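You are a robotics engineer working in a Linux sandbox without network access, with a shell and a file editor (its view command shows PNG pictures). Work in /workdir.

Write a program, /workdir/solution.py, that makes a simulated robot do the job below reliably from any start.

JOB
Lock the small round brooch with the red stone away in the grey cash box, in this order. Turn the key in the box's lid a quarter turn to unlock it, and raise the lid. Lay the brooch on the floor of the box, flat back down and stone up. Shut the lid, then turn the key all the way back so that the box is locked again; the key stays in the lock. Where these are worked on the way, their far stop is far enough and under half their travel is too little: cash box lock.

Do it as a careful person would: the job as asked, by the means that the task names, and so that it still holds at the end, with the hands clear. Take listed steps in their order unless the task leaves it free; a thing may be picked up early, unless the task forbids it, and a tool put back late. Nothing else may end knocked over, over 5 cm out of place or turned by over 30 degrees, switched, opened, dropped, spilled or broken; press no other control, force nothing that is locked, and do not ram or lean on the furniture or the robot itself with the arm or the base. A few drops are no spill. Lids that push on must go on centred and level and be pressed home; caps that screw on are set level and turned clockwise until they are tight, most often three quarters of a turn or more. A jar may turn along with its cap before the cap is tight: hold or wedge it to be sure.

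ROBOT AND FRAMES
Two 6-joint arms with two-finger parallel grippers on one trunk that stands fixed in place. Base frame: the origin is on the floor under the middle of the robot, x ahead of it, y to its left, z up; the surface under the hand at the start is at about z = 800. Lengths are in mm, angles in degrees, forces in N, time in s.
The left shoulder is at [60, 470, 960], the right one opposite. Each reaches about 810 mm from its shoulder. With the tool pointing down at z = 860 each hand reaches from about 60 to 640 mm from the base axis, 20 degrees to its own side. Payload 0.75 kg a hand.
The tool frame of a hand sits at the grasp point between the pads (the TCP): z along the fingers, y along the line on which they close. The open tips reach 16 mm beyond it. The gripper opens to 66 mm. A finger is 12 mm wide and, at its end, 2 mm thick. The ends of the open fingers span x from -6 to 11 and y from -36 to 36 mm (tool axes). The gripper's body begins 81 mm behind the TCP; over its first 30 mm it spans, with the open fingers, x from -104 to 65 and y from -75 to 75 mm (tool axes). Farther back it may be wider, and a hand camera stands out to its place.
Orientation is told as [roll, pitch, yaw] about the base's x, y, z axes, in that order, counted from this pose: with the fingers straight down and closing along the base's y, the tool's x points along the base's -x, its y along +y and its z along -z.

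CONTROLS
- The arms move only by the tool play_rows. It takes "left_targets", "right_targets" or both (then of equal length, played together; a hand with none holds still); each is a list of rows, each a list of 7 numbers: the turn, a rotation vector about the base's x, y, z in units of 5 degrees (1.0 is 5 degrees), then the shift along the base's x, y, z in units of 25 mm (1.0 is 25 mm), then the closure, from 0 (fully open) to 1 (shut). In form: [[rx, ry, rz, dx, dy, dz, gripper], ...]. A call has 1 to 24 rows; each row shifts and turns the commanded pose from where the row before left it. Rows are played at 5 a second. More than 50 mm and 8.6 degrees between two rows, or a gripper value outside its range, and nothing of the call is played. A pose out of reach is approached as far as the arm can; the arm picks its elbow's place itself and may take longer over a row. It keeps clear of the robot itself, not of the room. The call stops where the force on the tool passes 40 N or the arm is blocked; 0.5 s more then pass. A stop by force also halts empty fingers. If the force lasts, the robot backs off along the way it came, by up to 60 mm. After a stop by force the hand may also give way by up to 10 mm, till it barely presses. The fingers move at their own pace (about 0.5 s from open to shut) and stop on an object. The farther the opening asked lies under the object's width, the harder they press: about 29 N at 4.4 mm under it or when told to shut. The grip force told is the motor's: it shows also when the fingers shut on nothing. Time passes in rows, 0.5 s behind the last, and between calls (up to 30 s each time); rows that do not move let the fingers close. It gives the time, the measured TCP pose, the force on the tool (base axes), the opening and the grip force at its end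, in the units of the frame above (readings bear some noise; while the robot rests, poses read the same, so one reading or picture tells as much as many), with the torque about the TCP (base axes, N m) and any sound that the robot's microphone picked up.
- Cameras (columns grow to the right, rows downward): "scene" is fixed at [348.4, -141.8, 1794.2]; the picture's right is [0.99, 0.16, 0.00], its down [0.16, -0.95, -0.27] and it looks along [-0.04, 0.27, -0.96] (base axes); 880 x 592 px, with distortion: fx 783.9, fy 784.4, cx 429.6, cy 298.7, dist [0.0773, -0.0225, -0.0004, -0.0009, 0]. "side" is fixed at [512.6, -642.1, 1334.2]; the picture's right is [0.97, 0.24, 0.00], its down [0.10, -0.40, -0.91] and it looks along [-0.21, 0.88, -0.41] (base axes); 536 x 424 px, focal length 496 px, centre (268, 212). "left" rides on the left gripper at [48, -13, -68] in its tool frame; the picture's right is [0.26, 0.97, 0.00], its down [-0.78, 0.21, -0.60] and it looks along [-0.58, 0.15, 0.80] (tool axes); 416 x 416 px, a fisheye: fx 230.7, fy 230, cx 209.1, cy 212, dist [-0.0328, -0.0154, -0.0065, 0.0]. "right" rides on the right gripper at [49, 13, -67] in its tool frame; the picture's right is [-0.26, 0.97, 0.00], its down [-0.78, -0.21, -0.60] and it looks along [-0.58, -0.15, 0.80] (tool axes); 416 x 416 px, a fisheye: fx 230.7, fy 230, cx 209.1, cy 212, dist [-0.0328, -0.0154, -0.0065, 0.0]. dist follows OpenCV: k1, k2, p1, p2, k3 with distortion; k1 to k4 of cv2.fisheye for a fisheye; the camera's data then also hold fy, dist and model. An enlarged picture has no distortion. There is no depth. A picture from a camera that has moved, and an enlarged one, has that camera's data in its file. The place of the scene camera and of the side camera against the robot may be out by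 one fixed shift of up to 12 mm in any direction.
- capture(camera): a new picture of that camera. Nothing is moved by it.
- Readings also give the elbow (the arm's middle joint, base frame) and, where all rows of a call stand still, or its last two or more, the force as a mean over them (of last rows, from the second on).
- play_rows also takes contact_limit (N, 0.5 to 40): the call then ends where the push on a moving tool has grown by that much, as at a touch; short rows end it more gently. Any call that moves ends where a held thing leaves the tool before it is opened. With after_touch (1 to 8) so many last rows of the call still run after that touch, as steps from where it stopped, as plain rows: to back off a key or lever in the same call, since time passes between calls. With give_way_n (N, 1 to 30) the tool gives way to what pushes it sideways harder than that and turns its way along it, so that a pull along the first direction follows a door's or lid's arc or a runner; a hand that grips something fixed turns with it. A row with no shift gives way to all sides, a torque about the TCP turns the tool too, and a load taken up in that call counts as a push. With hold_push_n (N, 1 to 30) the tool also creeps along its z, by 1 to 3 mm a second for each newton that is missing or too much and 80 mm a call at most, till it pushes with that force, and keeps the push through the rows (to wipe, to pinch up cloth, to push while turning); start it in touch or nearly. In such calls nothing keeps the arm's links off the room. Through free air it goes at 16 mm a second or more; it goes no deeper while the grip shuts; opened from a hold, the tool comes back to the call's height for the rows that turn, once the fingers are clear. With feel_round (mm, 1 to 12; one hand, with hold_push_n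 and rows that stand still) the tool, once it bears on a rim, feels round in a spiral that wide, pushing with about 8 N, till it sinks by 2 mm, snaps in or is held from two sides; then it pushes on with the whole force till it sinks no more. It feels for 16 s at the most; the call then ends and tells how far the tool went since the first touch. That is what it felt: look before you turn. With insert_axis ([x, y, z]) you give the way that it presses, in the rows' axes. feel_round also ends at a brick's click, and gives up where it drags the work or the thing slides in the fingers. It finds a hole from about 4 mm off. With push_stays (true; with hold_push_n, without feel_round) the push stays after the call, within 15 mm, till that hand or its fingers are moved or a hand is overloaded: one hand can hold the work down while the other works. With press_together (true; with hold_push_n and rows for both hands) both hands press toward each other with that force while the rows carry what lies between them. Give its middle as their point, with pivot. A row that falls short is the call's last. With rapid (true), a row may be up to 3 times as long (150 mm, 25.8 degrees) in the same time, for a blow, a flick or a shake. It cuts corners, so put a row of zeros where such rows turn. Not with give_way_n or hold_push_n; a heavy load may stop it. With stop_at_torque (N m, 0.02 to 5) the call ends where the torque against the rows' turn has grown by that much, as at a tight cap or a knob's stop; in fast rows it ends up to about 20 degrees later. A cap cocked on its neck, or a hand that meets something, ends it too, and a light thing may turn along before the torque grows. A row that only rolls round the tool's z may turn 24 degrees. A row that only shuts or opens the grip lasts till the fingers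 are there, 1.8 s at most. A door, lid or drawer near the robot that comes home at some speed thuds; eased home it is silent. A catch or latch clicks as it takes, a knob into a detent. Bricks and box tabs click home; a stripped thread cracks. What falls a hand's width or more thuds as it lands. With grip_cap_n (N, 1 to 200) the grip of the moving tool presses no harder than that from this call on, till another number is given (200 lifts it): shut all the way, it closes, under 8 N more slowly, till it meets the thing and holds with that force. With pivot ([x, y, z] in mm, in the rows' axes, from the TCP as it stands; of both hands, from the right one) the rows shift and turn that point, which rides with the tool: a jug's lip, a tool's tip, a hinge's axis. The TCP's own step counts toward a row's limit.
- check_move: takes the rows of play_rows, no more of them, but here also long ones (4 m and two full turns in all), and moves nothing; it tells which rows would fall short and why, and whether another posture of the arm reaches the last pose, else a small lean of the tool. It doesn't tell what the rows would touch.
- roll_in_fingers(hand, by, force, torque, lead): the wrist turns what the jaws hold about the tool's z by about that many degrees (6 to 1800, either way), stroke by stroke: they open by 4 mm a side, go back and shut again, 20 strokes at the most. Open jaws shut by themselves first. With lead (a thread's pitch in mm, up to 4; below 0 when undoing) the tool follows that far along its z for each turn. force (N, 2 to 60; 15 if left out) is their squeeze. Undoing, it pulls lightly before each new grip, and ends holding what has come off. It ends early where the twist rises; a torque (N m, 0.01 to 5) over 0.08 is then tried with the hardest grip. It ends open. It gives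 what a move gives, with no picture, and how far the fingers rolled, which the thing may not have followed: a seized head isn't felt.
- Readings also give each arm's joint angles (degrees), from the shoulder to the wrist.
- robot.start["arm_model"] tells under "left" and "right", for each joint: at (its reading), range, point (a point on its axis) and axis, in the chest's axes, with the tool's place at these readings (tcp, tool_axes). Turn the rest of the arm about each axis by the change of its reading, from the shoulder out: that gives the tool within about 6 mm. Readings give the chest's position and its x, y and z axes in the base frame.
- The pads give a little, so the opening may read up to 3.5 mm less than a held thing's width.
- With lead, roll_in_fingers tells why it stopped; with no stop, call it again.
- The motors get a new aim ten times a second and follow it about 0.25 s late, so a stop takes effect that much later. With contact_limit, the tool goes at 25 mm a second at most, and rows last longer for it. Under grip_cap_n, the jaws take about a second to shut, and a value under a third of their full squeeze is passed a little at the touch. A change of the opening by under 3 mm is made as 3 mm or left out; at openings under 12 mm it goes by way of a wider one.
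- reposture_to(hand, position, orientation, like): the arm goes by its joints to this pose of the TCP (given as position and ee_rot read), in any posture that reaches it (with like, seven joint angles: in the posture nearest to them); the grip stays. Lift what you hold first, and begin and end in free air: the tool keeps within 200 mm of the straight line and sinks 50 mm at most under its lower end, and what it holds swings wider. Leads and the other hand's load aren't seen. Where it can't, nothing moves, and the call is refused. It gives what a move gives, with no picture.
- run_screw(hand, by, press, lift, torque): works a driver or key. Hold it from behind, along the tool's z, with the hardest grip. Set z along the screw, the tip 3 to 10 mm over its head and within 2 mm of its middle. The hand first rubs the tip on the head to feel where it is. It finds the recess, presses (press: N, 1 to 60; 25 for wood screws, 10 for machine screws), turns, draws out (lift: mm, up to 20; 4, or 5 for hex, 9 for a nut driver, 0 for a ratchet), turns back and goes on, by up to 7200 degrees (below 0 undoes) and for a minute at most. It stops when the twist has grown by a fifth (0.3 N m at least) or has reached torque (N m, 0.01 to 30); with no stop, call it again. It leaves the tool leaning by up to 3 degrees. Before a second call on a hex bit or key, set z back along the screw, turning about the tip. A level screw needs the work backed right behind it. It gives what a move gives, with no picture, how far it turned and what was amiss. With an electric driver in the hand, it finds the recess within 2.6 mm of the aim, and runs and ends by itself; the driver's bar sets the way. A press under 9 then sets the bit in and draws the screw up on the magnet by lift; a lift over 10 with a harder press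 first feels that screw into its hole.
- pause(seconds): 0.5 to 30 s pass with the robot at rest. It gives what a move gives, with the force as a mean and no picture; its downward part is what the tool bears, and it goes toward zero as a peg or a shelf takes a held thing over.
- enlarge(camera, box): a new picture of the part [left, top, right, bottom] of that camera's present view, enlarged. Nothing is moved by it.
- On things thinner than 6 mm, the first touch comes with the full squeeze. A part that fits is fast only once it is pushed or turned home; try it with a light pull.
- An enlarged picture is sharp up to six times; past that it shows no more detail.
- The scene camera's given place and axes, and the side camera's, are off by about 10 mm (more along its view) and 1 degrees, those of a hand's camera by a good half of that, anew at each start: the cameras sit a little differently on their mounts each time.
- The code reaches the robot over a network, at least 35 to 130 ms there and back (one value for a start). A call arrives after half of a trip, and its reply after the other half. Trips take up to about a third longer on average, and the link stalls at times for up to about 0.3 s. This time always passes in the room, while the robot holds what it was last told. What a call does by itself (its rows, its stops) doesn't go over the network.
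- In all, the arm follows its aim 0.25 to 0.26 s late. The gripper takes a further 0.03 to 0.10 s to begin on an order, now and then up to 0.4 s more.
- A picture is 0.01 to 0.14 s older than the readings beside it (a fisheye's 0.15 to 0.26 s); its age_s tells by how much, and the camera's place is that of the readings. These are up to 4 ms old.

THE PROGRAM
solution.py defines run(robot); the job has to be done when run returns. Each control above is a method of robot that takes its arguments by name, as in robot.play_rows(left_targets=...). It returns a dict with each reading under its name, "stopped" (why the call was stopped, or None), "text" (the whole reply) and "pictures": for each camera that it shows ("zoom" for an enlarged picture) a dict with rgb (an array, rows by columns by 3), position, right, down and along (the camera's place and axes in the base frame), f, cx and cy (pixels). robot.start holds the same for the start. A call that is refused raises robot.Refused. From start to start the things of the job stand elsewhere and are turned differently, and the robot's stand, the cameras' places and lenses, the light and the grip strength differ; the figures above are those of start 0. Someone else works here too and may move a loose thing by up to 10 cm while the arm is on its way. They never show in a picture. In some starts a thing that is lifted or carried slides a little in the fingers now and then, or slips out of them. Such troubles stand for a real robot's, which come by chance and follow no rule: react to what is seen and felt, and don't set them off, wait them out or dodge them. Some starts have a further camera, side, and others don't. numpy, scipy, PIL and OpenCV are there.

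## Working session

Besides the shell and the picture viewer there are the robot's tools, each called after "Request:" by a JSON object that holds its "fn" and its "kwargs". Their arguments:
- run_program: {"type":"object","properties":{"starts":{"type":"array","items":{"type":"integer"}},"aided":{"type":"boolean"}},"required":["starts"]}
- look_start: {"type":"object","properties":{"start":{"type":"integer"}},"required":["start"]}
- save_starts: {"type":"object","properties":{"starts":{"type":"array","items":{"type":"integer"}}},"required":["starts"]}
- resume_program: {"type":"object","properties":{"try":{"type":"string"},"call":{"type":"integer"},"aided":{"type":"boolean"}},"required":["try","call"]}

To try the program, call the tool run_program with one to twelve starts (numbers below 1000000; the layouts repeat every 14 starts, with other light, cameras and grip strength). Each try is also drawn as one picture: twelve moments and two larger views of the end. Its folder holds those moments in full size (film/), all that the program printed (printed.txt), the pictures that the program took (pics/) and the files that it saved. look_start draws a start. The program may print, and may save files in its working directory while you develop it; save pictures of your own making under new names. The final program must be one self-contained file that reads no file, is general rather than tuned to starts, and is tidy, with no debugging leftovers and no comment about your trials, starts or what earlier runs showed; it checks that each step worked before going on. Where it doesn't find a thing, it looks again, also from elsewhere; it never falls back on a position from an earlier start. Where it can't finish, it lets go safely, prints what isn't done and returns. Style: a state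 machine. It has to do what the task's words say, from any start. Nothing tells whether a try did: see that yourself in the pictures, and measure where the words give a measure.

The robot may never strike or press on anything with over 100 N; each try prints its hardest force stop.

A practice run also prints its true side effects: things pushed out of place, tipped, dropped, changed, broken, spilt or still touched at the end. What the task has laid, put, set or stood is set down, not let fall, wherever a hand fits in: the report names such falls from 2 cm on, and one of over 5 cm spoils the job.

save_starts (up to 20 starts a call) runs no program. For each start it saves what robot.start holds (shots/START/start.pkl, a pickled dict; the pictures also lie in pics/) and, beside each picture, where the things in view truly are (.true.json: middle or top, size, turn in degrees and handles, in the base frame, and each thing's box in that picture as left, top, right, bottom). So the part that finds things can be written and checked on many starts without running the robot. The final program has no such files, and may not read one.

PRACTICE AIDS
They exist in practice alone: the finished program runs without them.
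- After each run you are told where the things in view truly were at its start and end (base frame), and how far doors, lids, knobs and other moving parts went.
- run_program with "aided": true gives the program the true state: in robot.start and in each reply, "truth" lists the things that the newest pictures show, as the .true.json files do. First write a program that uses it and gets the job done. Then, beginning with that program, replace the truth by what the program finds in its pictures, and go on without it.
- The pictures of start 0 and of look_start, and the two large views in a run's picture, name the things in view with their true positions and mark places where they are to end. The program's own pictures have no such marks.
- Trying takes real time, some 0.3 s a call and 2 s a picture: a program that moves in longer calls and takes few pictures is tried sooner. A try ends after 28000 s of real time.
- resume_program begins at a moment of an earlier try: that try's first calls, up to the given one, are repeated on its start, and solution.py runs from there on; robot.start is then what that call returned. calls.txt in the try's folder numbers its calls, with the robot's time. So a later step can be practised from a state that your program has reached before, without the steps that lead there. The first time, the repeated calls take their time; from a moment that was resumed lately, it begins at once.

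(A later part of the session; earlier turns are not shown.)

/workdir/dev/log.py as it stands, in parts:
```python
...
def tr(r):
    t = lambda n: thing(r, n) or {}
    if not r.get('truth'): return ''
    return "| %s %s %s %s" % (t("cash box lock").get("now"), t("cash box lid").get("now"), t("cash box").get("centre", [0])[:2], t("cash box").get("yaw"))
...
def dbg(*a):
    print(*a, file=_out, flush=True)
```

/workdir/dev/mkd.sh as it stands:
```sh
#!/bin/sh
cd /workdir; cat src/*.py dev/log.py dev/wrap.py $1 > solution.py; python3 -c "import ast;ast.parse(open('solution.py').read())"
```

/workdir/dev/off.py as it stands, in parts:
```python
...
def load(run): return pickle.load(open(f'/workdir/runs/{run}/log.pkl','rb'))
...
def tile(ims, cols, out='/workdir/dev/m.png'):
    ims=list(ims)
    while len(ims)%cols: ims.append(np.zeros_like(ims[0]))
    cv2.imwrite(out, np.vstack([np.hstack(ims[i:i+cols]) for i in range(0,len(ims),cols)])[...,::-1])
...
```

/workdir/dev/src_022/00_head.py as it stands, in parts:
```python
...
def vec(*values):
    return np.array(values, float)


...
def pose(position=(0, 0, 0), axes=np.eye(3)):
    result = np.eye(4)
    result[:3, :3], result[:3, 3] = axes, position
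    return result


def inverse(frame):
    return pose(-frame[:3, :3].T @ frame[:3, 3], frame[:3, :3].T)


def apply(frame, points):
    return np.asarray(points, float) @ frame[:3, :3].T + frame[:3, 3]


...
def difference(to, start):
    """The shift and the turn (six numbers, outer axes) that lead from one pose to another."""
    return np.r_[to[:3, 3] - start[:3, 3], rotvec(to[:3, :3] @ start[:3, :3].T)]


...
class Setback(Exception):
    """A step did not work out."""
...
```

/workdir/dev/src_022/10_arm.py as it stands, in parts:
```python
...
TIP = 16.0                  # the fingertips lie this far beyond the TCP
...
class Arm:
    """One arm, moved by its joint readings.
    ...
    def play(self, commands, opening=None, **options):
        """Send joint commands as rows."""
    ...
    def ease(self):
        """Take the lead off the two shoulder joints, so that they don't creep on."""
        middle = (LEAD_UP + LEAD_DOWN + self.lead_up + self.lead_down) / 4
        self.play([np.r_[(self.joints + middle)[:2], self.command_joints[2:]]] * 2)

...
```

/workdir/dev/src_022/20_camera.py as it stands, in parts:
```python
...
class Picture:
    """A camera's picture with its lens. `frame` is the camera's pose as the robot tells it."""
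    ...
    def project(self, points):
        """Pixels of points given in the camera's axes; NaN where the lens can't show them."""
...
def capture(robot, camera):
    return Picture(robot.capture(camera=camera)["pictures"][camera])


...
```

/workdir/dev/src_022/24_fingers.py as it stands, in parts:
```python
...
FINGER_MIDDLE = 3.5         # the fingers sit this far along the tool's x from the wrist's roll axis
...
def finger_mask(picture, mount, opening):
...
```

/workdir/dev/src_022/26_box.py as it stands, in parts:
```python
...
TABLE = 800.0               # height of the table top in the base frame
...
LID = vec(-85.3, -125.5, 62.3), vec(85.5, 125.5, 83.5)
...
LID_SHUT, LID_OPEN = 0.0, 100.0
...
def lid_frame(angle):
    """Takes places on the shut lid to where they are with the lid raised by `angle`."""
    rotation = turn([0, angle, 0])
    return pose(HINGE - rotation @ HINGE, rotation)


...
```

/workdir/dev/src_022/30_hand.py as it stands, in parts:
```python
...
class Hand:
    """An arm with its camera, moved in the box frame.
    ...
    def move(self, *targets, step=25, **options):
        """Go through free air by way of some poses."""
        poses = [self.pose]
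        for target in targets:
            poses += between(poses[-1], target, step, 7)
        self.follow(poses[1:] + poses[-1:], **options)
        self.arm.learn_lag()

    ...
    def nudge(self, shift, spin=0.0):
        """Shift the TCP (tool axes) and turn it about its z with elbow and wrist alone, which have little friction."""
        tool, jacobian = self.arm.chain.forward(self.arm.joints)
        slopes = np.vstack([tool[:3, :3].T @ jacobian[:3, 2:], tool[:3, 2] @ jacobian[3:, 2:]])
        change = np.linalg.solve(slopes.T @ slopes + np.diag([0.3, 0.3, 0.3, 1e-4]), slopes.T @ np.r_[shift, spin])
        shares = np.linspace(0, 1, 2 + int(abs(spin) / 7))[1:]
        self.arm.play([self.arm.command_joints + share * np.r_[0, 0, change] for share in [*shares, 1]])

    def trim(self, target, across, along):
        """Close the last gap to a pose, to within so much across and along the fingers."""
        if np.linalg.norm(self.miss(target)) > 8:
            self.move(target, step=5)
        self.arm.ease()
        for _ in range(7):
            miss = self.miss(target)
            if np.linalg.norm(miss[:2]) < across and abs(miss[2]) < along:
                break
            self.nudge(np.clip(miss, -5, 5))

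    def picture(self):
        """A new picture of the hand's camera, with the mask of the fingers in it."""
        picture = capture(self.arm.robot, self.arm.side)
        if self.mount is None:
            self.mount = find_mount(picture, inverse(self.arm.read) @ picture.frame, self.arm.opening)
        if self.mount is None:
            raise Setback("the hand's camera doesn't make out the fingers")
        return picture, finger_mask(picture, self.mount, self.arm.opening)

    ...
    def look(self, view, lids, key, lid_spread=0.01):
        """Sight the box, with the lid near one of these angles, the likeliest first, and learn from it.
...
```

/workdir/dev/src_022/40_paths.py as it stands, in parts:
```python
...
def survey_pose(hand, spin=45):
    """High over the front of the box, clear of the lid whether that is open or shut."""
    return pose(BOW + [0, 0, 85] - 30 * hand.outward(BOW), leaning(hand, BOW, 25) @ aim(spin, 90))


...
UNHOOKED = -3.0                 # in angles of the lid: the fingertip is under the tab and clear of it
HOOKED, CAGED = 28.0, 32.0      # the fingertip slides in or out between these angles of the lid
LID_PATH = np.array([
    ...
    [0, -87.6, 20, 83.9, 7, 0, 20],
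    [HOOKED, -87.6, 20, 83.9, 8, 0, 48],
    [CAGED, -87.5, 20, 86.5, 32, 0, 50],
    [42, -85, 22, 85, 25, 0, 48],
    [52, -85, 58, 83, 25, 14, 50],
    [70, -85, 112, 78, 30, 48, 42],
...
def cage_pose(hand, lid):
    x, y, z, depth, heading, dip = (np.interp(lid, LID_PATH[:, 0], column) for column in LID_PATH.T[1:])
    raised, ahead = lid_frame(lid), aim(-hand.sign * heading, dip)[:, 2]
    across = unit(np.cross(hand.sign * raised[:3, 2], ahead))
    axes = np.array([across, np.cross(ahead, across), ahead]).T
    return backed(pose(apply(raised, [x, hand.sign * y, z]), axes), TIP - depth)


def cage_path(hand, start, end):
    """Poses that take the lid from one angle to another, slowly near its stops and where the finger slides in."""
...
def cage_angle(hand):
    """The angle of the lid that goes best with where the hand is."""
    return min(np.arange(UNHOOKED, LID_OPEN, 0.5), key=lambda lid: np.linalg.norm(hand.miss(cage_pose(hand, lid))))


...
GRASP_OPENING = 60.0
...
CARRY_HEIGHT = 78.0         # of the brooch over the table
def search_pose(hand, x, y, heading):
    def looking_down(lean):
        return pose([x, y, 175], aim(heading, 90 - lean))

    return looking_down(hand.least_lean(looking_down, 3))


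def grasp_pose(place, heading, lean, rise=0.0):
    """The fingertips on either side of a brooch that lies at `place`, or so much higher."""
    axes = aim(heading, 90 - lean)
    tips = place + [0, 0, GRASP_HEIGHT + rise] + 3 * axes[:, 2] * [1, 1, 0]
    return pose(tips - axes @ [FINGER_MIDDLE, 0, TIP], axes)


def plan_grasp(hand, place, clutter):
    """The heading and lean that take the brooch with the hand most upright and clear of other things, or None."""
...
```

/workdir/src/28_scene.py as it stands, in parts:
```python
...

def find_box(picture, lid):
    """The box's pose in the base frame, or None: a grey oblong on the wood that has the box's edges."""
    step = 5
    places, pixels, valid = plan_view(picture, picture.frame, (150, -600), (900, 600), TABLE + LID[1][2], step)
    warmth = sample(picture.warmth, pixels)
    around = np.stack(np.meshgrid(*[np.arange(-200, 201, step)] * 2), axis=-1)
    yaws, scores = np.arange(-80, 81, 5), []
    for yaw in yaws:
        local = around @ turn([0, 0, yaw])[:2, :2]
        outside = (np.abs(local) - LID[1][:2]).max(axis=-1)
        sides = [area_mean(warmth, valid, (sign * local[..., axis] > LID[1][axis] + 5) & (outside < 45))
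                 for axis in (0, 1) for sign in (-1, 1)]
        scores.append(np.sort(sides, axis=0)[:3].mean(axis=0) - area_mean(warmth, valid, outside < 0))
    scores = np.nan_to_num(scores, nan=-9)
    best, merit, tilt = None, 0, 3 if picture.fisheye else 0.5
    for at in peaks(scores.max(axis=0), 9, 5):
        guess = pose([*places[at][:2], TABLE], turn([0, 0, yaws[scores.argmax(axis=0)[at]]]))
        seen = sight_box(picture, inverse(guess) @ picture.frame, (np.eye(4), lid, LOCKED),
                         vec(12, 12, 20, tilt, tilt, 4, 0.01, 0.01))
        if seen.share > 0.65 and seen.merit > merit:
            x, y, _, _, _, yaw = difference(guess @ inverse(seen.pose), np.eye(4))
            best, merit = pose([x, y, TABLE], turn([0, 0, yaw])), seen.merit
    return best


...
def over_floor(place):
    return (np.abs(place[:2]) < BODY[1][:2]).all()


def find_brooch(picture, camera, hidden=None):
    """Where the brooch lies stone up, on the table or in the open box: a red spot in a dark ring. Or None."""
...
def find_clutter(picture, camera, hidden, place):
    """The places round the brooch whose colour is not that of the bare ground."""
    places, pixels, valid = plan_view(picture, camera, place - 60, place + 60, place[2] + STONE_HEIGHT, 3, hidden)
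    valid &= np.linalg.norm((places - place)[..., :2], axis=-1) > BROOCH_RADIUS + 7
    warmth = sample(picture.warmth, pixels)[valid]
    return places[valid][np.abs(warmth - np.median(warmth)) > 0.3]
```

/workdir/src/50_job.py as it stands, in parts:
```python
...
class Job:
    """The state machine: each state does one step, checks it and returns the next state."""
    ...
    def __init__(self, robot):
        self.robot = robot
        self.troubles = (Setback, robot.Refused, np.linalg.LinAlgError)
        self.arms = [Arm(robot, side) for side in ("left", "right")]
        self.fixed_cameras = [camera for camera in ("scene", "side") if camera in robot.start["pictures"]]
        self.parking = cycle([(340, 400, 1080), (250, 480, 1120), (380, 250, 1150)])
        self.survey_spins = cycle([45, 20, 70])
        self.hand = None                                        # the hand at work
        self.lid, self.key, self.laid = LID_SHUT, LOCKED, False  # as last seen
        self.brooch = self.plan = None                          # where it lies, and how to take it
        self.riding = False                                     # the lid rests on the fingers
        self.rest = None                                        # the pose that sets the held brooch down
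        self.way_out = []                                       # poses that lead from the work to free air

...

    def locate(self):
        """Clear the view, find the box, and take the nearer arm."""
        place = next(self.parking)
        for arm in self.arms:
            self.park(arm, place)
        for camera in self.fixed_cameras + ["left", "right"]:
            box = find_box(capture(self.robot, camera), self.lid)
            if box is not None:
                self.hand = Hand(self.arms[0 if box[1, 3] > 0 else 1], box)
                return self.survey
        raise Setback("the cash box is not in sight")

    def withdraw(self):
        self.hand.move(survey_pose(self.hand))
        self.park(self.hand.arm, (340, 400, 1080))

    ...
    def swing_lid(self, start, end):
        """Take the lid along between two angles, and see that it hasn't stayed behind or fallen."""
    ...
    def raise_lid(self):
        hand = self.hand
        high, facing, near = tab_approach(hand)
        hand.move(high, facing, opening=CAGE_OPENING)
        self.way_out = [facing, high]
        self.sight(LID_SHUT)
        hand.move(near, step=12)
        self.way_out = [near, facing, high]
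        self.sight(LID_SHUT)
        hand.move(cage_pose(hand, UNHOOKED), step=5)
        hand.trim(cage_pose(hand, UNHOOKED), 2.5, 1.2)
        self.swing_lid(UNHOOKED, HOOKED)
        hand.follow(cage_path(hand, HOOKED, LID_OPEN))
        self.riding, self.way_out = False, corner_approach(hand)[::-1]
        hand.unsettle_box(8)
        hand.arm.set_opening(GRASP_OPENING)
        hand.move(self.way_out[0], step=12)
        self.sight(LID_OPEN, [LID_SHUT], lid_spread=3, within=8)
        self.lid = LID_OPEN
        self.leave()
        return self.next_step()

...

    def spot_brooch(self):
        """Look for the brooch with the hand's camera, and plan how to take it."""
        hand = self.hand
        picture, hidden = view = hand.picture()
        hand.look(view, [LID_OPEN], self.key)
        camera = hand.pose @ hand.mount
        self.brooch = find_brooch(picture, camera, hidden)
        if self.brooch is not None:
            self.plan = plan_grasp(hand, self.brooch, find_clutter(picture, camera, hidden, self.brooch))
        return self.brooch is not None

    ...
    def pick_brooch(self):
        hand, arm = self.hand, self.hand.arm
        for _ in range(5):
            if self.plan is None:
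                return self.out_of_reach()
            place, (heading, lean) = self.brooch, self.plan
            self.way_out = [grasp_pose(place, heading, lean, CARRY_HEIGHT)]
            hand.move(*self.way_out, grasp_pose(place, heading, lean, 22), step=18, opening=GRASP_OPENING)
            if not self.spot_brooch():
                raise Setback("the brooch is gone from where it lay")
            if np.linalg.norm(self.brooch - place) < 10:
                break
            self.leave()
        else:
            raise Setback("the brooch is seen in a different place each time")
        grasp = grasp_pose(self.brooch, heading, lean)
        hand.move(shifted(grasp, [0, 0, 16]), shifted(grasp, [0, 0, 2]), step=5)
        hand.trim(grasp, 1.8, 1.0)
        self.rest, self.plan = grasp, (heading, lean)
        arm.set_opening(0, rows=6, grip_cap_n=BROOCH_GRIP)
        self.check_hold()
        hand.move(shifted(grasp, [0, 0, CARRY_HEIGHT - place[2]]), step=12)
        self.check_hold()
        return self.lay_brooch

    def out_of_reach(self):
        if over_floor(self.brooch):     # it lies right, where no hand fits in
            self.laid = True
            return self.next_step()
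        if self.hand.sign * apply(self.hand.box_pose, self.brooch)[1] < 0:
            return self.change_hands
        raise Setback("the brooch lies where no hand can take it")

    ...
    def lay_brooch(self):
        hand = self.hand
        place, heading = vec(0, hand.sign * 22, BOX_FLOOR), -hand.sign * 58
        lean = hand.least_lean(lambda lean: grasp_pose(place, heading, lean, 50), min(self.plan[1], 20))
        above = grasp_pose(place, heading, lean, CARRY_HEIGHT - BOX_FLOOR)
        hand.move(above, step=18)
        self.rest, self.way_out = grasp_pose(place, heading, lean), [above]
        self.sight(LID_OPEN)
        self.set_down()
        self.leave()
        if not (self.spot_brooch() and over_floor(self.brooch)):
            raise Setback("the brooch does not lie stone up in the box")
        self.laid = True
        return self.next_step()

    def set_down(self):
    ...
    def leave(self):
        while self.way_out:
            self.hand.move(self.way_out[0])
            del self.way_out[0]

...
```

```bash
cd /workdir; for s in 28 29 30 31 32 33 34 37 38 39 40 41; do echo $s $(grep -h "look007\|opening 60\|look008" runs/022_start$s/dbg.txt | sed 's/|.*//; s/opening 60.0 ->//; s/ok .* at//; s/lean.*//' | tr -s ' ' | tr '\n' ' '); done; python3 - <<'EOF'
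exec(open('/workdir/dev/off.py').read())
class H: sign=1
for a in (0,28,29,30,31,32,36,42,47,52,60,70,85,100):
    p=cage_pose(H,a); L=inverse(lid_frame(a))
    print(a,'tips',apply(p,[0,0,TIP]),'lower',apply(L@p,[FINGER_MIDDLE,-21,TIP]),'upper',apply(L@p,[FINGER_MIDDLE,21,TIP]),'axis',(L@p)[:3,2]*100)
EOF
```

```text
28 look007 -61.8 19.4 166.5 innov 1.7 0.1 -1.6 lid 27.5 hook -86.4 23.2 60.4 60.4 sq 0.2 tips 138.7 100.8 197.2 look008 103.1 160.5 228.1 innov -1.1 1.5 -0.2 lid 100.4
29 look007 -62.7 -20.0 165.0 innov 1.8 -0.0 -1.0 lid 27.0 hook -86.5 -23.7 60.0 60.0 sq 0.2 tips 137.4 -100.3 192.1 look008 101.9 -160.0 230.2 innov -0.4 -0.6 1.0 lid 100.5
30 look007 -62.7 18.8 165.4 innov 1.9 -0.7 -1.2 lid 27.2 hook -86.5 22.4 60.3 59.6 sq 0.1 tips 137.5 99.4 196.1 look008 103.4 162.1 228.9 innov 0.4 1.5 1.0 lid 100.3
31 look007 -63.4 -19.3 166.2 innov 2.4 -0.5 -0.5 lid 27.3 hook -87.6 -22.9 60.0 60.0 sq 0.0 tips 138.6 -100.5 195.5 look008 103.6 -160.1 230.3 innov -0.2 -0.0 -0.1 lid 100.4
32 look007 -61.0 -18.5 168.1 innov 1.3 0.4 -0.2 lid 28.1 hook -86.4 -22.0 60.3 60.5 sq 0.0 tips 139.9 -99.9 194.7 look008 102.5 -160.5 226.2 innov -0.4 -0.2 0.3 lid 100.4
33 look007 -59.0 -20.8 163.8 innov 2.6 -0.6 -1.2 lid 27.2 hook -82.7 -24.3 59.8 60.5 sq 0.1 tips 140.8 -103.7 194.8 look008 103.9 -162.4 228.7 innov -0.7 -1.1 -1.1 lid 100.7
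34 look007 -61.8 20.3 161.3 innov 2.7 -0.5 -1.5 lid 26.1 hook -84.5 23.9 59.9 59.8 sq 0.0 tips 138.6 101.0 199.6 look008 102.0 163.0 221.0 innov -1.0 2.1 -0.3 lid 100.1
37 look007 -63.5 -20.5 166.3 innov 1.0 -0.7 -0.9 lid 27.1 hook -87.8 -24.1 60.5 60.1 sq 0.1 tips 138.3 -100.0 193.4 look008 100.4 -160.3 227.4 innov -2.6 -0.8 0.2 lid 100.7
38 look007 -63.5 17.7 163.4 innov 1.8 0.1 -0.8 lid 26.6 hook -86.4 21.2 59.8 59.5 sq 0.0 tips 137.8 100.5 191.9 look008 102.9 160.8 228.1 innov -0.2 1.7 1.1 lid 100.3
39 look007 -64.0 -19.5 164.7 innov 1.7 -0.5 -0.6 lid 26.7 hook -87.5 -23.1 60.1 59.9 sq 0.1 tips 138.3 -100.0 194.9 look008 103.2 -160.3 226.2 innov -0.3 -0.5 -0.4 lid 100.6
40 look007 -63.3 17.1 165.7 innov 1.5 -0.5 0.0 lid 27.3 hook -87.4 20.7 59.6 60.1 sq 0.2 tips 138.9 101.5 191.2 look008 102.4 161.2 228.4 innov 0.4 0.6 1.5 lid 100.1
41 look007 -62.4 21.6 163.4 innov 2.2 0.7 -1.2 lid 26.8 hook -85.6 25.0 59.7 60.5 sq 0.1 tips 139.8 103.4 193.7 look008 93.9 163.1 228.7 innov -10.0 2.7 1.8 lid 101.7
0 tips [-81.   20.   81.5] lower [-88.2  23.5  61.8] upper [-73.8  23.5 101.2] axis [ 94.    0.  -34.2]
28 tips [-51.1  20.  157.2] lower [-87.3  23.5  61.4] upper [-72.9  23.5 100.9] axis [ 94.    0.  -34.2]
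29 tips [-45.   20.  155.7] lower [-81.4  23.5  60.1] upper [-67.4  23.5  99.7] axis [ 94.3   0.  -33.4]
30 tips [-38.9  20.  154.1] lower [-75.5  23.5  58.8] upper [-61.8  23.5  98.5] axis [ 94.6   0.  -32.6]
31 tips [-32.9  20.  152.4] lower [-69.5  23.5  57.7] upper [-56.2  23.5  97.5] axis [ 94.8   0.  -31.7]
32 tips [-26.9  20.  150.6] lower [-63.6  23.5  56.6] upper [-50.6  23.5  96.6] axis [ 95.1   0.  -30.9]
36 tips [-19.6  20.8 161. ] lower [-62.9  24.3  58.8] upper [-53.3  24.3  99.7] axis [ 97.4   0.  -22.8]
42 tips [ -8.   22.  175.3] lower [-62.3  25.5  61.5] upper [-57.9  25.5 103.3] axis [ 99.5   0.  -10.5]
47 tips [  2.8  38.  183.6] lower [-60.6  41.6  62.1] upper [-59.   41.4 104. ] axis [99.6 -8.  -3.8]
52 tips [ 14.   54.1 190.9] lower [-59.4  57.5  62.5] upper [-60.2  57.6 104.5] axis [ 98.8 -15.6   2. ]
60 tips [ 34.5  72.9 200.1] lower [-55.4  75.   64.4] upper [-61.7  77.3 105.8] axis [ 92.9 -33.5  15.9]
70 tips [ 59.1  95.4 208.4] lower [-54.9  95.5  64.8] upper [-63.2 101.2 105.5] axis [ 79.9 -55.2  23.8]
85 tips [101.3 101.8 208. ] lower [-49.9  97.   69.1] upper [-61.1 111.  107.1] axis [ 56.9 -70.3  42.6]
100 tips [139.6  99.3 199.7] lower [-51.8  90.2  70.8] upper [-59.2 110.8 106.6] axis [ 28.8 -80.3  52.2]
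```

```bash
cd /workdir; python3 - <<'EOF'
import re
p='src/30_hand.py'; s=open(p).read()
old=s[s.index("    def trim("):s.index("    def picture(")]
new='''    def trim(self, target, across, along):
        """Close the last gap to a pose, to within so much across and along the fingers, or until they touch."""
        arm = self.arm
        if np.linalg.norm(self.miss(target)) > 8:
            self.move(target, step=5)
        arm.ease()
        shoulder = arm.joints[1]
        for _ in range(7):
            miss, before = self.miss(target), arm.command_joints
            if np.linalg.norm(miss[:2]) < across and abs(miss[2]) < along:
                break
            self.nudge(np.clip(miss, -5, 5))
            if arm.joints[1] < shoulder - 0.3:      # a touch pries the upper arm up
                arm.play([before] * 2)
                break

'''
s=s.replace(old,new); open(p,'w').write(s)
EOF
cat > dev/x2.py <<'EOF'
_fol = Hand.follow
def follow(self, poses, **k):
    if _last['state'] == 'raise_lid' and len(poses) > 45:
        for i in range(0, len(poses), 4):
            _fol(self, poses[i:i + 4], **k); dbg('  step', i, 'cage', cage_angle(self), tr(self.arm.reply))
    else: _fol(self, poses, **k)
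Hand.follow = follow
Job.seek_brooch = lambda self: None
EOF
dev/mkd.sh dev/x2.py
```

```text
(no output)
```

Request:
{"fn": "run_program", "kwargs": {"starts": [41], "aided": true}}

```text
start 41: the program ran to its end; ended at 83 s after 57 calls; force stops 0; side effects: cash key was pushed out of place; picture: runs/023_start41/film.png
truly, at the start (base frame, mm): cash box lock middle [495.0, 82.0, 877.0], turned to 0.0 degrees (shut 0.0, open 90.0); cash box lid middle [548.0, 82.0, 878.0], turned to -0.0 degrees (shut 0.0, open 100.0); brooch middle [361.0, 65.0, 806.0], turned -141.0 degrees; cash box key middle [495.0, 82.0, 901.0], turned 90.0 degrees; stuffed envelope middle [450.0, -188.0, 812.0], turned -90.0 degrees; stuffed envelope middle [450.0, -188.0, 804.0], turned -90.0 degrees; moisture meter switch middle [450.0, 355.0, 833.0], slid to 0.0 (shut 0.0, open 22.0); moisture meter middle [469.0, 314.0, 812.0], turned -70.0 degrees; cash box middle [550.0, 82.0, 830.0], turned -90.0 degrees
truly, at the end (base frame, mm): cash box lock middle [680.0, 82.0, 998.0], turned to 90.0 degrees (shut 0.0, open 90.0); cash box lid middle [671.0, 82.0, 946.0], turned to 100.0 degrees (shut 0.0, open 100.0); brooch middle [361.0, 65.0, 806.0], turned -141.0 degrees; cash box top [552.0, 82.0, 804.0], turned -90.0 degrees; cash box key middle [703.0, 82.0, 994.0], turned 180.0 degrees; cash box middle [552.0, 82.0, 830.0], turned -90.0 degrees; moisture meter middle [469.0, 314.0, 812.0], turned -70.0 degrees; moisture meter switch middle [450.0, 355.0, 833.0], slid to 0.0 (shut 0.0, open 22.0); stored box middle [730.0, 462.0, 950.0], turned 90.0 degrees; stuffed envelope middle [450.0, -188.0, 812.0], turned -90.0 degrees; stuffed envelope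 middle [450.0, -188.0, 804.0], turned -90.0 degrees; stored box middle [730.0, 462.0, 850.0], turned -90.0 degrees
truly, parts that move: cash box lock turns from 0 (shut) to 90 (open) degrees: 0 at the start, 0 to 90 on the way, 90 at the end; cash box lid turns from 0 (shut) to 100 (open) degrees: -0 at the start, -0 to 100 on the way, 100 at the end; moisture meter switch slides from 0 (shut) to 22 (open) mm: 0 at the start, 0 to 0 on the way, 0 at the end
```

```bash
cd /workdir; grep -A20 "== raise" runs/023_start41/dbg.txt | cut -c1-150; grep raise runs/023_start41/trace.txt
```

```text
== raise_lid 38.3
  look005 ok  269 0.88 at -133.8  20.3 118.2 innov  -1.8  -0.2   0.1 lid -0.0  | 90.0 -0.0 [551.0, 82.0] -90.0
  look006 ok  242 0.87 at -112.0  17.2  82.6 innov  -1.0   0.4  -0.4 lid -0.0  | 90.0 -0.0 [551.0, 82.0] -90.0
  look007 ok  267 0.90 at -63.3  20.3 165.9 innov   1.6   0.7  -1.3 lid 27.1 hook -87.4  23.8  60.2 | 90.0 27.2 [551.0, 82.0] -90.0
  step 0 cage 29.5 | 90.0 28.6 [551.0, 82.0] -90.0
  step 4 cage 31.5 | 90.0 30.8 [552.0, 81.0] -90.0
  step 8 cage 36.5 | 90.0 36.1 [552.0, 81.0] -90.0
  step 12 cage 45.0 | 90.0 44.0 [552.0, 82.0] -90.0
  step 16 cage 53.0 | 90.0 51.9 [552.0, 82.0] -90.0
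  step 20 cage 61.0 | 90.0 59.5 [552.0, 82.0] -90.0
  step 24 cage 69.5 | 90.0 66.2 [552.0, 82.0] -90.0
  step 28 cage 77.0 | 90.0 73.3 [552.0, 82.0] -90.0
  step 32 cage 85.0 | 90.0 81.5 [552.0, 82.0] -90.0
  step 36 cage 91.5 | 90.0 95.2 [552.0, 82.0] -90.0
  step 40 cage 94.0 | 90.0 98.2 [552.0, 82.0] -90.0
  step 44 cage 96.5 | 90.0 100.0 [552.0, 82.0] -90.0
  step 48 cage 99.0 | 90.0 100.0 [552.0, 82.0] -90.0
  step 52 cage 99.5 | 90.0 100.0 [552.0, 82.0] -90.0
  opening 60.0 -> 60.3 sq 0.0 tips 138.5 101.1 195.8 lean 68 q 13 43 59 69 47 -84
  look008 ok  162 0.94 at 104.4 163.6 228.9 innov   0.1   2.6   1.1 lid 100.6  | 90.0 100.0 [552.0, 82.0] -90.0
 42.9 raise_ n18 lead   0.1  -0.2   0.1  -0.5   0.3 q3 105 tips -117.1  20.5 112.8 F 3 -3 6
 44.7 raise_ n5 lead  -0.2  -0.3  -0.6  -0.3  -0.0 q3 103 tips -96.2  16.7  77.7 F -8 12 7
 46.6 raise_ n5 lead  -0.2  -0.5  -0.6  -0.2  -0.3 q3 102 tips -82.2  20.6  71.8 F -8 10 6
 47.5 raise_ n2 lead  -0.0  -1.5  -0.5  -0.1   0.1 q3 102 tips -82.3  19.1  71.5 F -2 -1 -2
 55.3 raise_ n33 lead  -0.5  -0.3  -1.1  -0.0   0.3 q3 81 tips -54.1  19.6 155.3 F -16 16 -2
 57.0 raise_ n4 lead  -0.4  -0.3  -1.3   0.0   0.4 q3 78 tips -42.9  20.4 151.7 F -16 16 -4
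 58.4 raise_ n4 lead  -0.5  -0.4  -1.1  -0.1   0.1 q3 75 tips -29.9  19.8 148.7 F -16 15 -3
 59.8 raise_ n4 lead  -0.4  -0.5  -0.8  -0.3   0.2 q3 72 tips -19.3  20.1 162.6 F -16 17 -4
 61.2 raise_ n4 lead  -0.5  -3.0  -0.1   0.2  -0.2 q3 72 tips  -2.2  31.0 179.3 F 16 -20 1
 62.6 raise_ n4 lead  -0.5  -3.0   0.1  -0.1  -0.3 q3 76 tips  16.3  55.1 192.8 F 18 -17 0
 64.1 raise_ n4 lead  -0.4  -2.9   0.2   0.6  -0.5 q3 79 tips  37.6  75.4 202.0 F 18 -14 1
 65.5 raise_ n4 lead  -0.3  -0.6  -0.5   0.7  -0.0 q3 77 tips  57.1  94.5 205.6 F -19 6 -4
 66.9 raise_ n4 lead  -0.3  -0.4  -0.6   0.8   0.0 q3 73 tips  79.3  98.8 207.9 F -21 5 -3
 68.4 raise_ n4 lead  -0.2  -0.4  -0.7   0.6  -0.0 q3 69 tips 100.8 102.2 206.3 F -22 4 -2
 69.8 raise_ n4 lead  -0.1  -0.6  -0.8   0.5   0.2 q3 65 tips 117.4 102.4 202.5 F -22 5 -0
 71.2 raise_ n4 lead  -0.0  -0.4  -0.9   0.1   0.2 q3 64 tips 124.2 102.5 202.2 F -24 4 -1
 72.6 raise_ n4 lead  -0.1  -0.6  -0.6   0.4   0.0 q3 62 tips 129.9 100.8 199.8 F -24 4 -1
 74.0 raise_ n4 lead  -0.2  -0.7  -0.4   0.8   0.1 q3 60 tips 136.1 100.4 198.4 F -23 4 -1
 75.3 raise_ n3 lead  -0.1  -0.3  -1.0   0.3   0.1 q3 59 tips 138.7 100.9 198.0 F -25 3 -0
 76.5 raise_ n2 lead  -0.1  -0.6  -0.3   0.4  -0.3 q3 59 tips 139.1 100.0 199.0 F -25 6 -1
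 78.3 raise_ n6 lead  -0.1  -3.1   0.4   0.7  -0.1 q3 71 tips 111.7 148.7 221.3 F 24 -5 -2
 79.5 raise_ n2 lead   0.3  -3.0   0.1   0.1  -0.3 q3 71 tips 112.0 148.8 222.8 F 26 -3 -1
 80.9 raise_ n4 lead   0.2  -2.6   0.0  -0.2  -0.2 q3 83 tips  56.6 158.9 219.3 F 22 -2 -0
 82.6 raise_ n6 lead   0.1  -0.3  -1.3  -0.1   0.3 q3 84 tips -35.9 104.6 198.7 F -12 8 -6
```

```bash
cd /workdir; cat > dev/t15.py <<'EOF'
exec(open('/workdir/dev/off.py').read())
_p=peaks; SC=[]
def peaks(score,apart,count):
    r=_p(score,apart,count); two=_p(score,31,2); SC.append([score[t] for t in two]); return r
ims=[]
for d in sorted(glob.glob('/workdir/runs/%s_*'%sys.argv[1])):
    o=[]
    for e in pickle.load(open(d+'/log.pkl','rb')):
        if e['state'] in('seek_brooch','pick_brooch','lay_brooch') and e['opening']>50:
            P=Picture(e['data']); cam=e['pose']@e['mount']; b=find_brooch(P,cam,finger_mask(P,e['mount'],e['opening']))
            o.append('%s %.2f/%.2f'%(e['state'][:4],*SC[-1]))
            if b is not None:
                c=P.project(apply(inverse(cam),b+[0,0,8])); r=32*230/np.linalg.norm(cam[:3,3]-b)
                ims.append(cv2.resize(cv2.getRectSubPix(P.rgb,(int(2*r),)*2,tuple(c)),(100,100),interpolation=cv2.INTER_CUBIC).clip(0,255).astype(np.uint8))
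    print(d[-7:],*o)
tile(ims,12)
EOF
python3 dev/t15.py '0[12][82]' 2>&1 | tail -30
```

```text
Traceback (most recent call last):
  File "/workdir/dev/t15.py", line 8, in <module>
    for e in pickle.load(open(d+'/log.pkl','rb')):
                         ~~~~^^^^^^^^^^^^^^^^^^^
FileNotFoundError: [Errno 2] No such file or directory: '/workdir/runs/012_start10/log.pkl'
```

```bash
cd /workdir; python3 dev/t15.py '022' 2>&1 | tail -30
```

```text
start28 seek 0.90/0.16 pick 0.65/0.15 lay_ 0.89/0.13
start29 seek 0.75/0.19 pick 0.57/0.10 lay_ 0.84/0.16
start30 seek 0.91/0.17 pick 0.66/0.11 lay_ 0.66/0.15
start31 seek 0.89/0.15 pick 0.69/0.10 lay_ 0.87/0.17
start32 seek 0.89/0.14 pick 0.62/0.10 lay_ 0.76/0.15
start33 seek 0.89/0.14 pick 0.57/0.09 seek 0.89/0.12 pick 0.59/0.09 lay_ 0.70/0.20
start34 seek 0.79/0.18 pick 0.65/0.09 seek 0.74/0.17 pick 0.68/0.09 lay_ 0.70/0.13
start37 seek 0.81/0.15 pick 0.60/0.08 lay_ 0.84/0.15
start38 seek 0.87/0.16 pick 0.66/0.11 lay_ 0.65/0.15
start39 seek 0.80/0.13 pick 0.65/0.11 lay_ 0.72/0.17
start40 seek 0.89/0.17 pick 0.64/0.10 lay_ 0.78/0.15
start41 seek 0.92/0.16 pick 0.67/0.10 lay_ 0.66/0.16
```

View /workdir/dev/m.png

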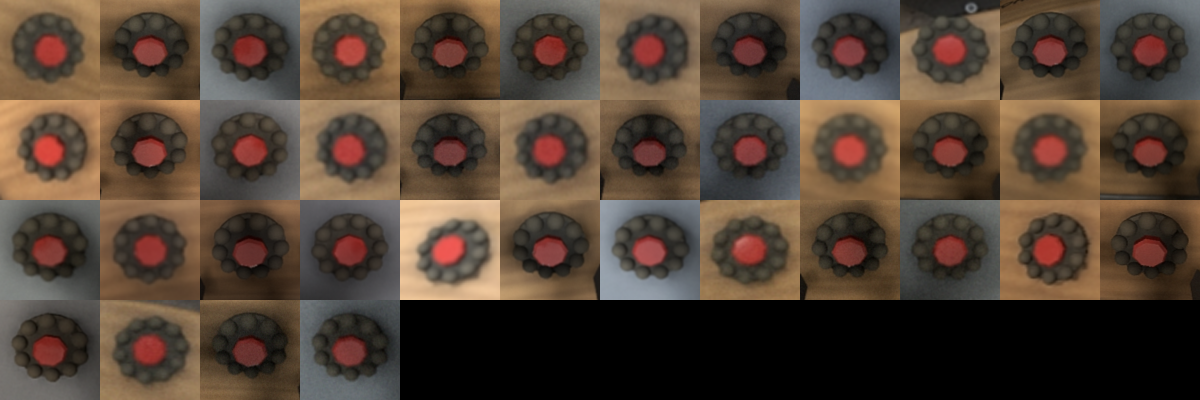

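```bash
cd /workdir; python3 - <<'EOF'
def sub(p, *pairs):
    s=open(p).read()
    for a,b in pairs:
        assert s.count(a)==1,(p,a,s.count(a)); s=s.replace(a,b)
    open(p,'w').write(s)
sub('src/28_scene.py',
 ("def find_box(picture, lid):","def find_box(picture, lid, hidden=None):"),
 ("(150, -600), (900, 600), TABLE + LID[1][2], step)","(150, -600), (900, 600), TABLE + LID[1][2], step, hidden)"),
 ("vec(12, 12, 20, tilt, tilt, 4, 0.01, 0.01))","vec(12, 12, 20, tilt, tilt, 4, 0.01, 0.01), hidden)"),
 ("if seen.share > 0.65 and seen.merit > merit:","if seen.share > 0.7 and seen.fit.found.mean() > 0.4 and seen.merit > merit:"))
sub('src/40_paths.py',
 ("HOOKED, CAGED = 28.0, 32.0 ","HOOKED, CAGED = 36.0, 40.0 "),
 ("""    [HOOKED, -87.6, 20, 83.9, 8, 0, 48],
    [CAGED, -87.5, 20, 86.5, 32, 0, 50],
    [42, -85, 22, 85, 25, 0, 48],
""","""    [20, -87.6, 20, 83.9, 8, 0, 40],
    [HOOKED, -89.7, 20, 84.6, 8, 0, 50],
    [CAGED, -89.3, 20, 87, 32, 0, 53],
"""))
s=open('src/50_job.py').read()
old=s[s.index("    def spot_brooch("):s.index("        grasp = grasp_pose(self.brooch, heading, lean)")]
new='''    def spot_brooch(self, viewpoints):
        """Look for the brooch from one pose after another, and plan how to take it."""
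        hand = self.hand
        for viewpoint in viewpoints:
            hand.move(viewpoint, step=18, opening=GRASP_OPENING)
            picture, hidden = view = hand.picture()
            hand.look(view, [LID_OPEN], self.key)
            camera = hand.pose @ hand.mount
            self.brooch = find_brooch(picture, camera, hidden)
            if self.brooch is not None:
                self.plan = plan_grasp(hand, self.brooch, find_clutter(picture, camera, hidden, self.brooch))
                return
        raise Setback("the brooch is not in sight, stone up")

    def search_poses(self):
        """Where to look: in front of the box, into it, to both sides, and where a fixed camera suggests."""
        hand = self.hand
        for x, y, heading in ((-160, 20, 0), (-10, 45, 50), (-130, 170, 0), (-150, -40, 60)):
            yield search_pose(hand, x, hand.sign * y, -hand.sign * heading)
        self.withdraw()
        for picture in [capture(self.robot, camera) for camera in self.fixed_cameras]:
            place = find_brooch(picture, inverse(hand.box_pose) @ picture.frame)
            if place is not None:
                yield survey_pose(hand)
                yield search_pose(hand, min(place[0], -40), place[1], -hand.sign * 45)

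    def seek_brooch(self):
        self.spot_brooch(self.search_poses())
        return self.pick_brooch

    def pick_brooch(self):
        hand, arm = self.hand, self.hand.arm
        for _ in range(5):
            if self.plan is None:
                return self.out_of_reach()
            place, (heading, lean) = self.brooch, self.plan
            above = grasp_pose(place, heading, lean, CARRY_HEIGHT)
            hand.move(above)
            self.way_out = [above]
            self.spot_brooch([grasp_pose(place, heading, lean, 22), above])
            if np.linalg.norm(self.brooch - place) < 10:
                break
            self.leave()
        else:
            raise Setback("the brooch is seen in a different place each time")
'''
sub('src/50_job.py',(old,new),
 ("""        self.set_down()
        self.leave()
        if not (self.spot_brooch() and over_floor(self.brooch)):
            raise Setback("the brooch does not lie stone up in the box")
""","""        self.set_down()
        self.leave()
        self.spot_brooch([above, search_pose(hand, -10, hand.sign * 45, -hand.sign * 30)])
        if not over_floor(self.brooch):
            raise Setback("the brooch does not lie in the box")
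"""),
 ("""        hand.follow(cage_path(hand, HOOKED, LID_OPEN))
""","""        self.swing_lid(HOOKED, CAGED)
        hand.follow(cage_path(hand, CAGED, LID_OPEN))
"""),
 ("""        for camera in self.fixed_cameras + ["left", "right"]:
            box = find_box(capture(self.robot, camera), self.lid)
""","""        for picture, hidden in self.views():
            box = find_box(picture, self.lid, hidden)
"""),
 ("""    def locate(self):
""","""    def views(self):
        \"\"\"New pictures of all the cameras in turn, with the mask of the fingers in them.\"\"\"
        for camera in self.fixed_cameras:
            yield capture(self.robot, camera), None
        for arm in self.arms:
            picture = capture(self.robot, arm.side)
            yield picture, finger_mask(picture, inverse(arm.read) @ picture.frame, arm.opening)

    def locate(self):
"""),
 ("(250, 480, 1120), (380, 250, 1150)","(380, 140, 1150), (250, 480, 1120)"))
EOF
cat > dev/t16.py <<'EOF'
exec(open('/workdir/dev/off.py').read())
import json
class R: pass
for s in range(14):
    st=pickle.load(open(f'shots/{s}/start.pkl','rb')); c=[t for f in glob.glob(f'shots/{s}/pics/*.true.json') for t in json.load(open(f))['things'] if t['name']=='cash box'][0]['centre']
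    R.start=st; o=[]
    for side in ('left','right'):
        arm=Arm(R,side); P=Picture(st['pictures'][side]); B=find_box(P,0,finger_mask(P,inverse(arm.read)@P.frame,arm.opening))
        o+=[side,(arm.read[:3,3]-c).round(),None if B is None else difference(B,pose(c))[[0,1,5]]]
    print(s,*o)
EOF
python3 dev/t16.py
```

```text
0 left [-197.  132.  307.] [  0.8 -11.4   0.8] right [-217. -119.  306.] None
1 left [-267.  192.  306.] None right [-248.  -62.  307.] [14.   0.9  0.6]
2 left [-290.   56.  307.] [ 10.  -11.1  -2.3] right [-274. -164.  306.] None
3 left [-229.  145.  306.] [-13.7   8.   -0.4] right [-196. -144.  307.] [-0.5  3.6 -0.6]
4 left [-103.  610.  303.] None right [-136. -216.  308.] [ 6.6 11.1  0. ]
5 left [-103.  537.  305.] None right [-222. -153.  308.] None
6 left [-218.  109.  308.] None right [-199. -575.  328.] None
7 left [-199.  620.  334.] None right [-186. -126.  337.] [12.   2.  -0.8]
8 left [-200.  622.  328.] None right [-226.  -72.  308.] [-27.6  15.1  -0.1]
9 left [-216.  173.  306.] [-3.7 36.4 89.7] right [-214.  -94.  308.] [-9.7  7.  -1. ]
10 left [-287.  112.  307.] [ 4.5 -4.5 -0.8] right [-270. -113.  307.] [-8.  -8.6 -2.5]
11 left [-254.  112.  306.] None right [-222. -141.  308.] [-6.3 18.2 -1.9]
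12 left [-294.   82.  308.] None right [-278. -156.  307.] None
13 left [-256.  116.  308.] [10.6 20.6  2.5] right [-270. -156.  306.] None
```

```bash
cd /workdir; sed -i 's/np.arange(-80, 81, 5), \[\]/np.arange(-45, 46, 5), []/' src/28_scene.py; sed -i 's/(380, 140, 1150)/(300, 130, 1140)/' src/50_job.py; python3 dev/t16.py | cut -c1-120; dev/mkd.sh
```

```text
0 left [-197.  132.  307.] [  0.8 -11.4   0.8] right [-217. -119.  306.] None
1 left [-267.  192.  306.] None right [-248.  -62.  307.] [14.   0.9  0.6]
2 left [-290.   56.  307.] [ 10.  -11.1  -2.3] right [-274. -164.  306.] None
3 left [-229.  145.  306.] [-13.7   8.   -0.4] right [-196. -144.  307.] [-0.5  3.6 -0.6]
4 left [-103.  610.  303.] None right [-136. -216.  308.] [ 6.6 11.1  0. ]
5 left [-103.  537.  305.] None right [-222. -153.  308.] None
6 left [-218.  109.  308.] None right [-199. -575.  328.] None
7 left [-199.  620.  334.] None right [-186. -126.  337.] [12.   2.  -0.8]
8 left [-200.  622.  328.] None right [-226.  -72.  308.] [-27.6  15.1  -0.1]
9 left [-216.  173.  306.] [-14.5   2.2   0.4] right [-214.  -94.  308.] [-9.7  7.  -1. ]
10 left [-287.  112.  307.] [ 4.5 -4.5 -0.8] right [-270. -113.  307.] [-8.  -8.6 -2.5]
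11 left [-254.  112.  306.] None right [-222. -141.  308.] [-6.3 18.2 -1.9]
12 left [-294.   82.  308.] [8.3 4.9 2.5] right [-278. -156.  307.] None
13 left [-256.  116.  308.] [10.6 20.6  2.5] right [-270. -156.  306.] None
```

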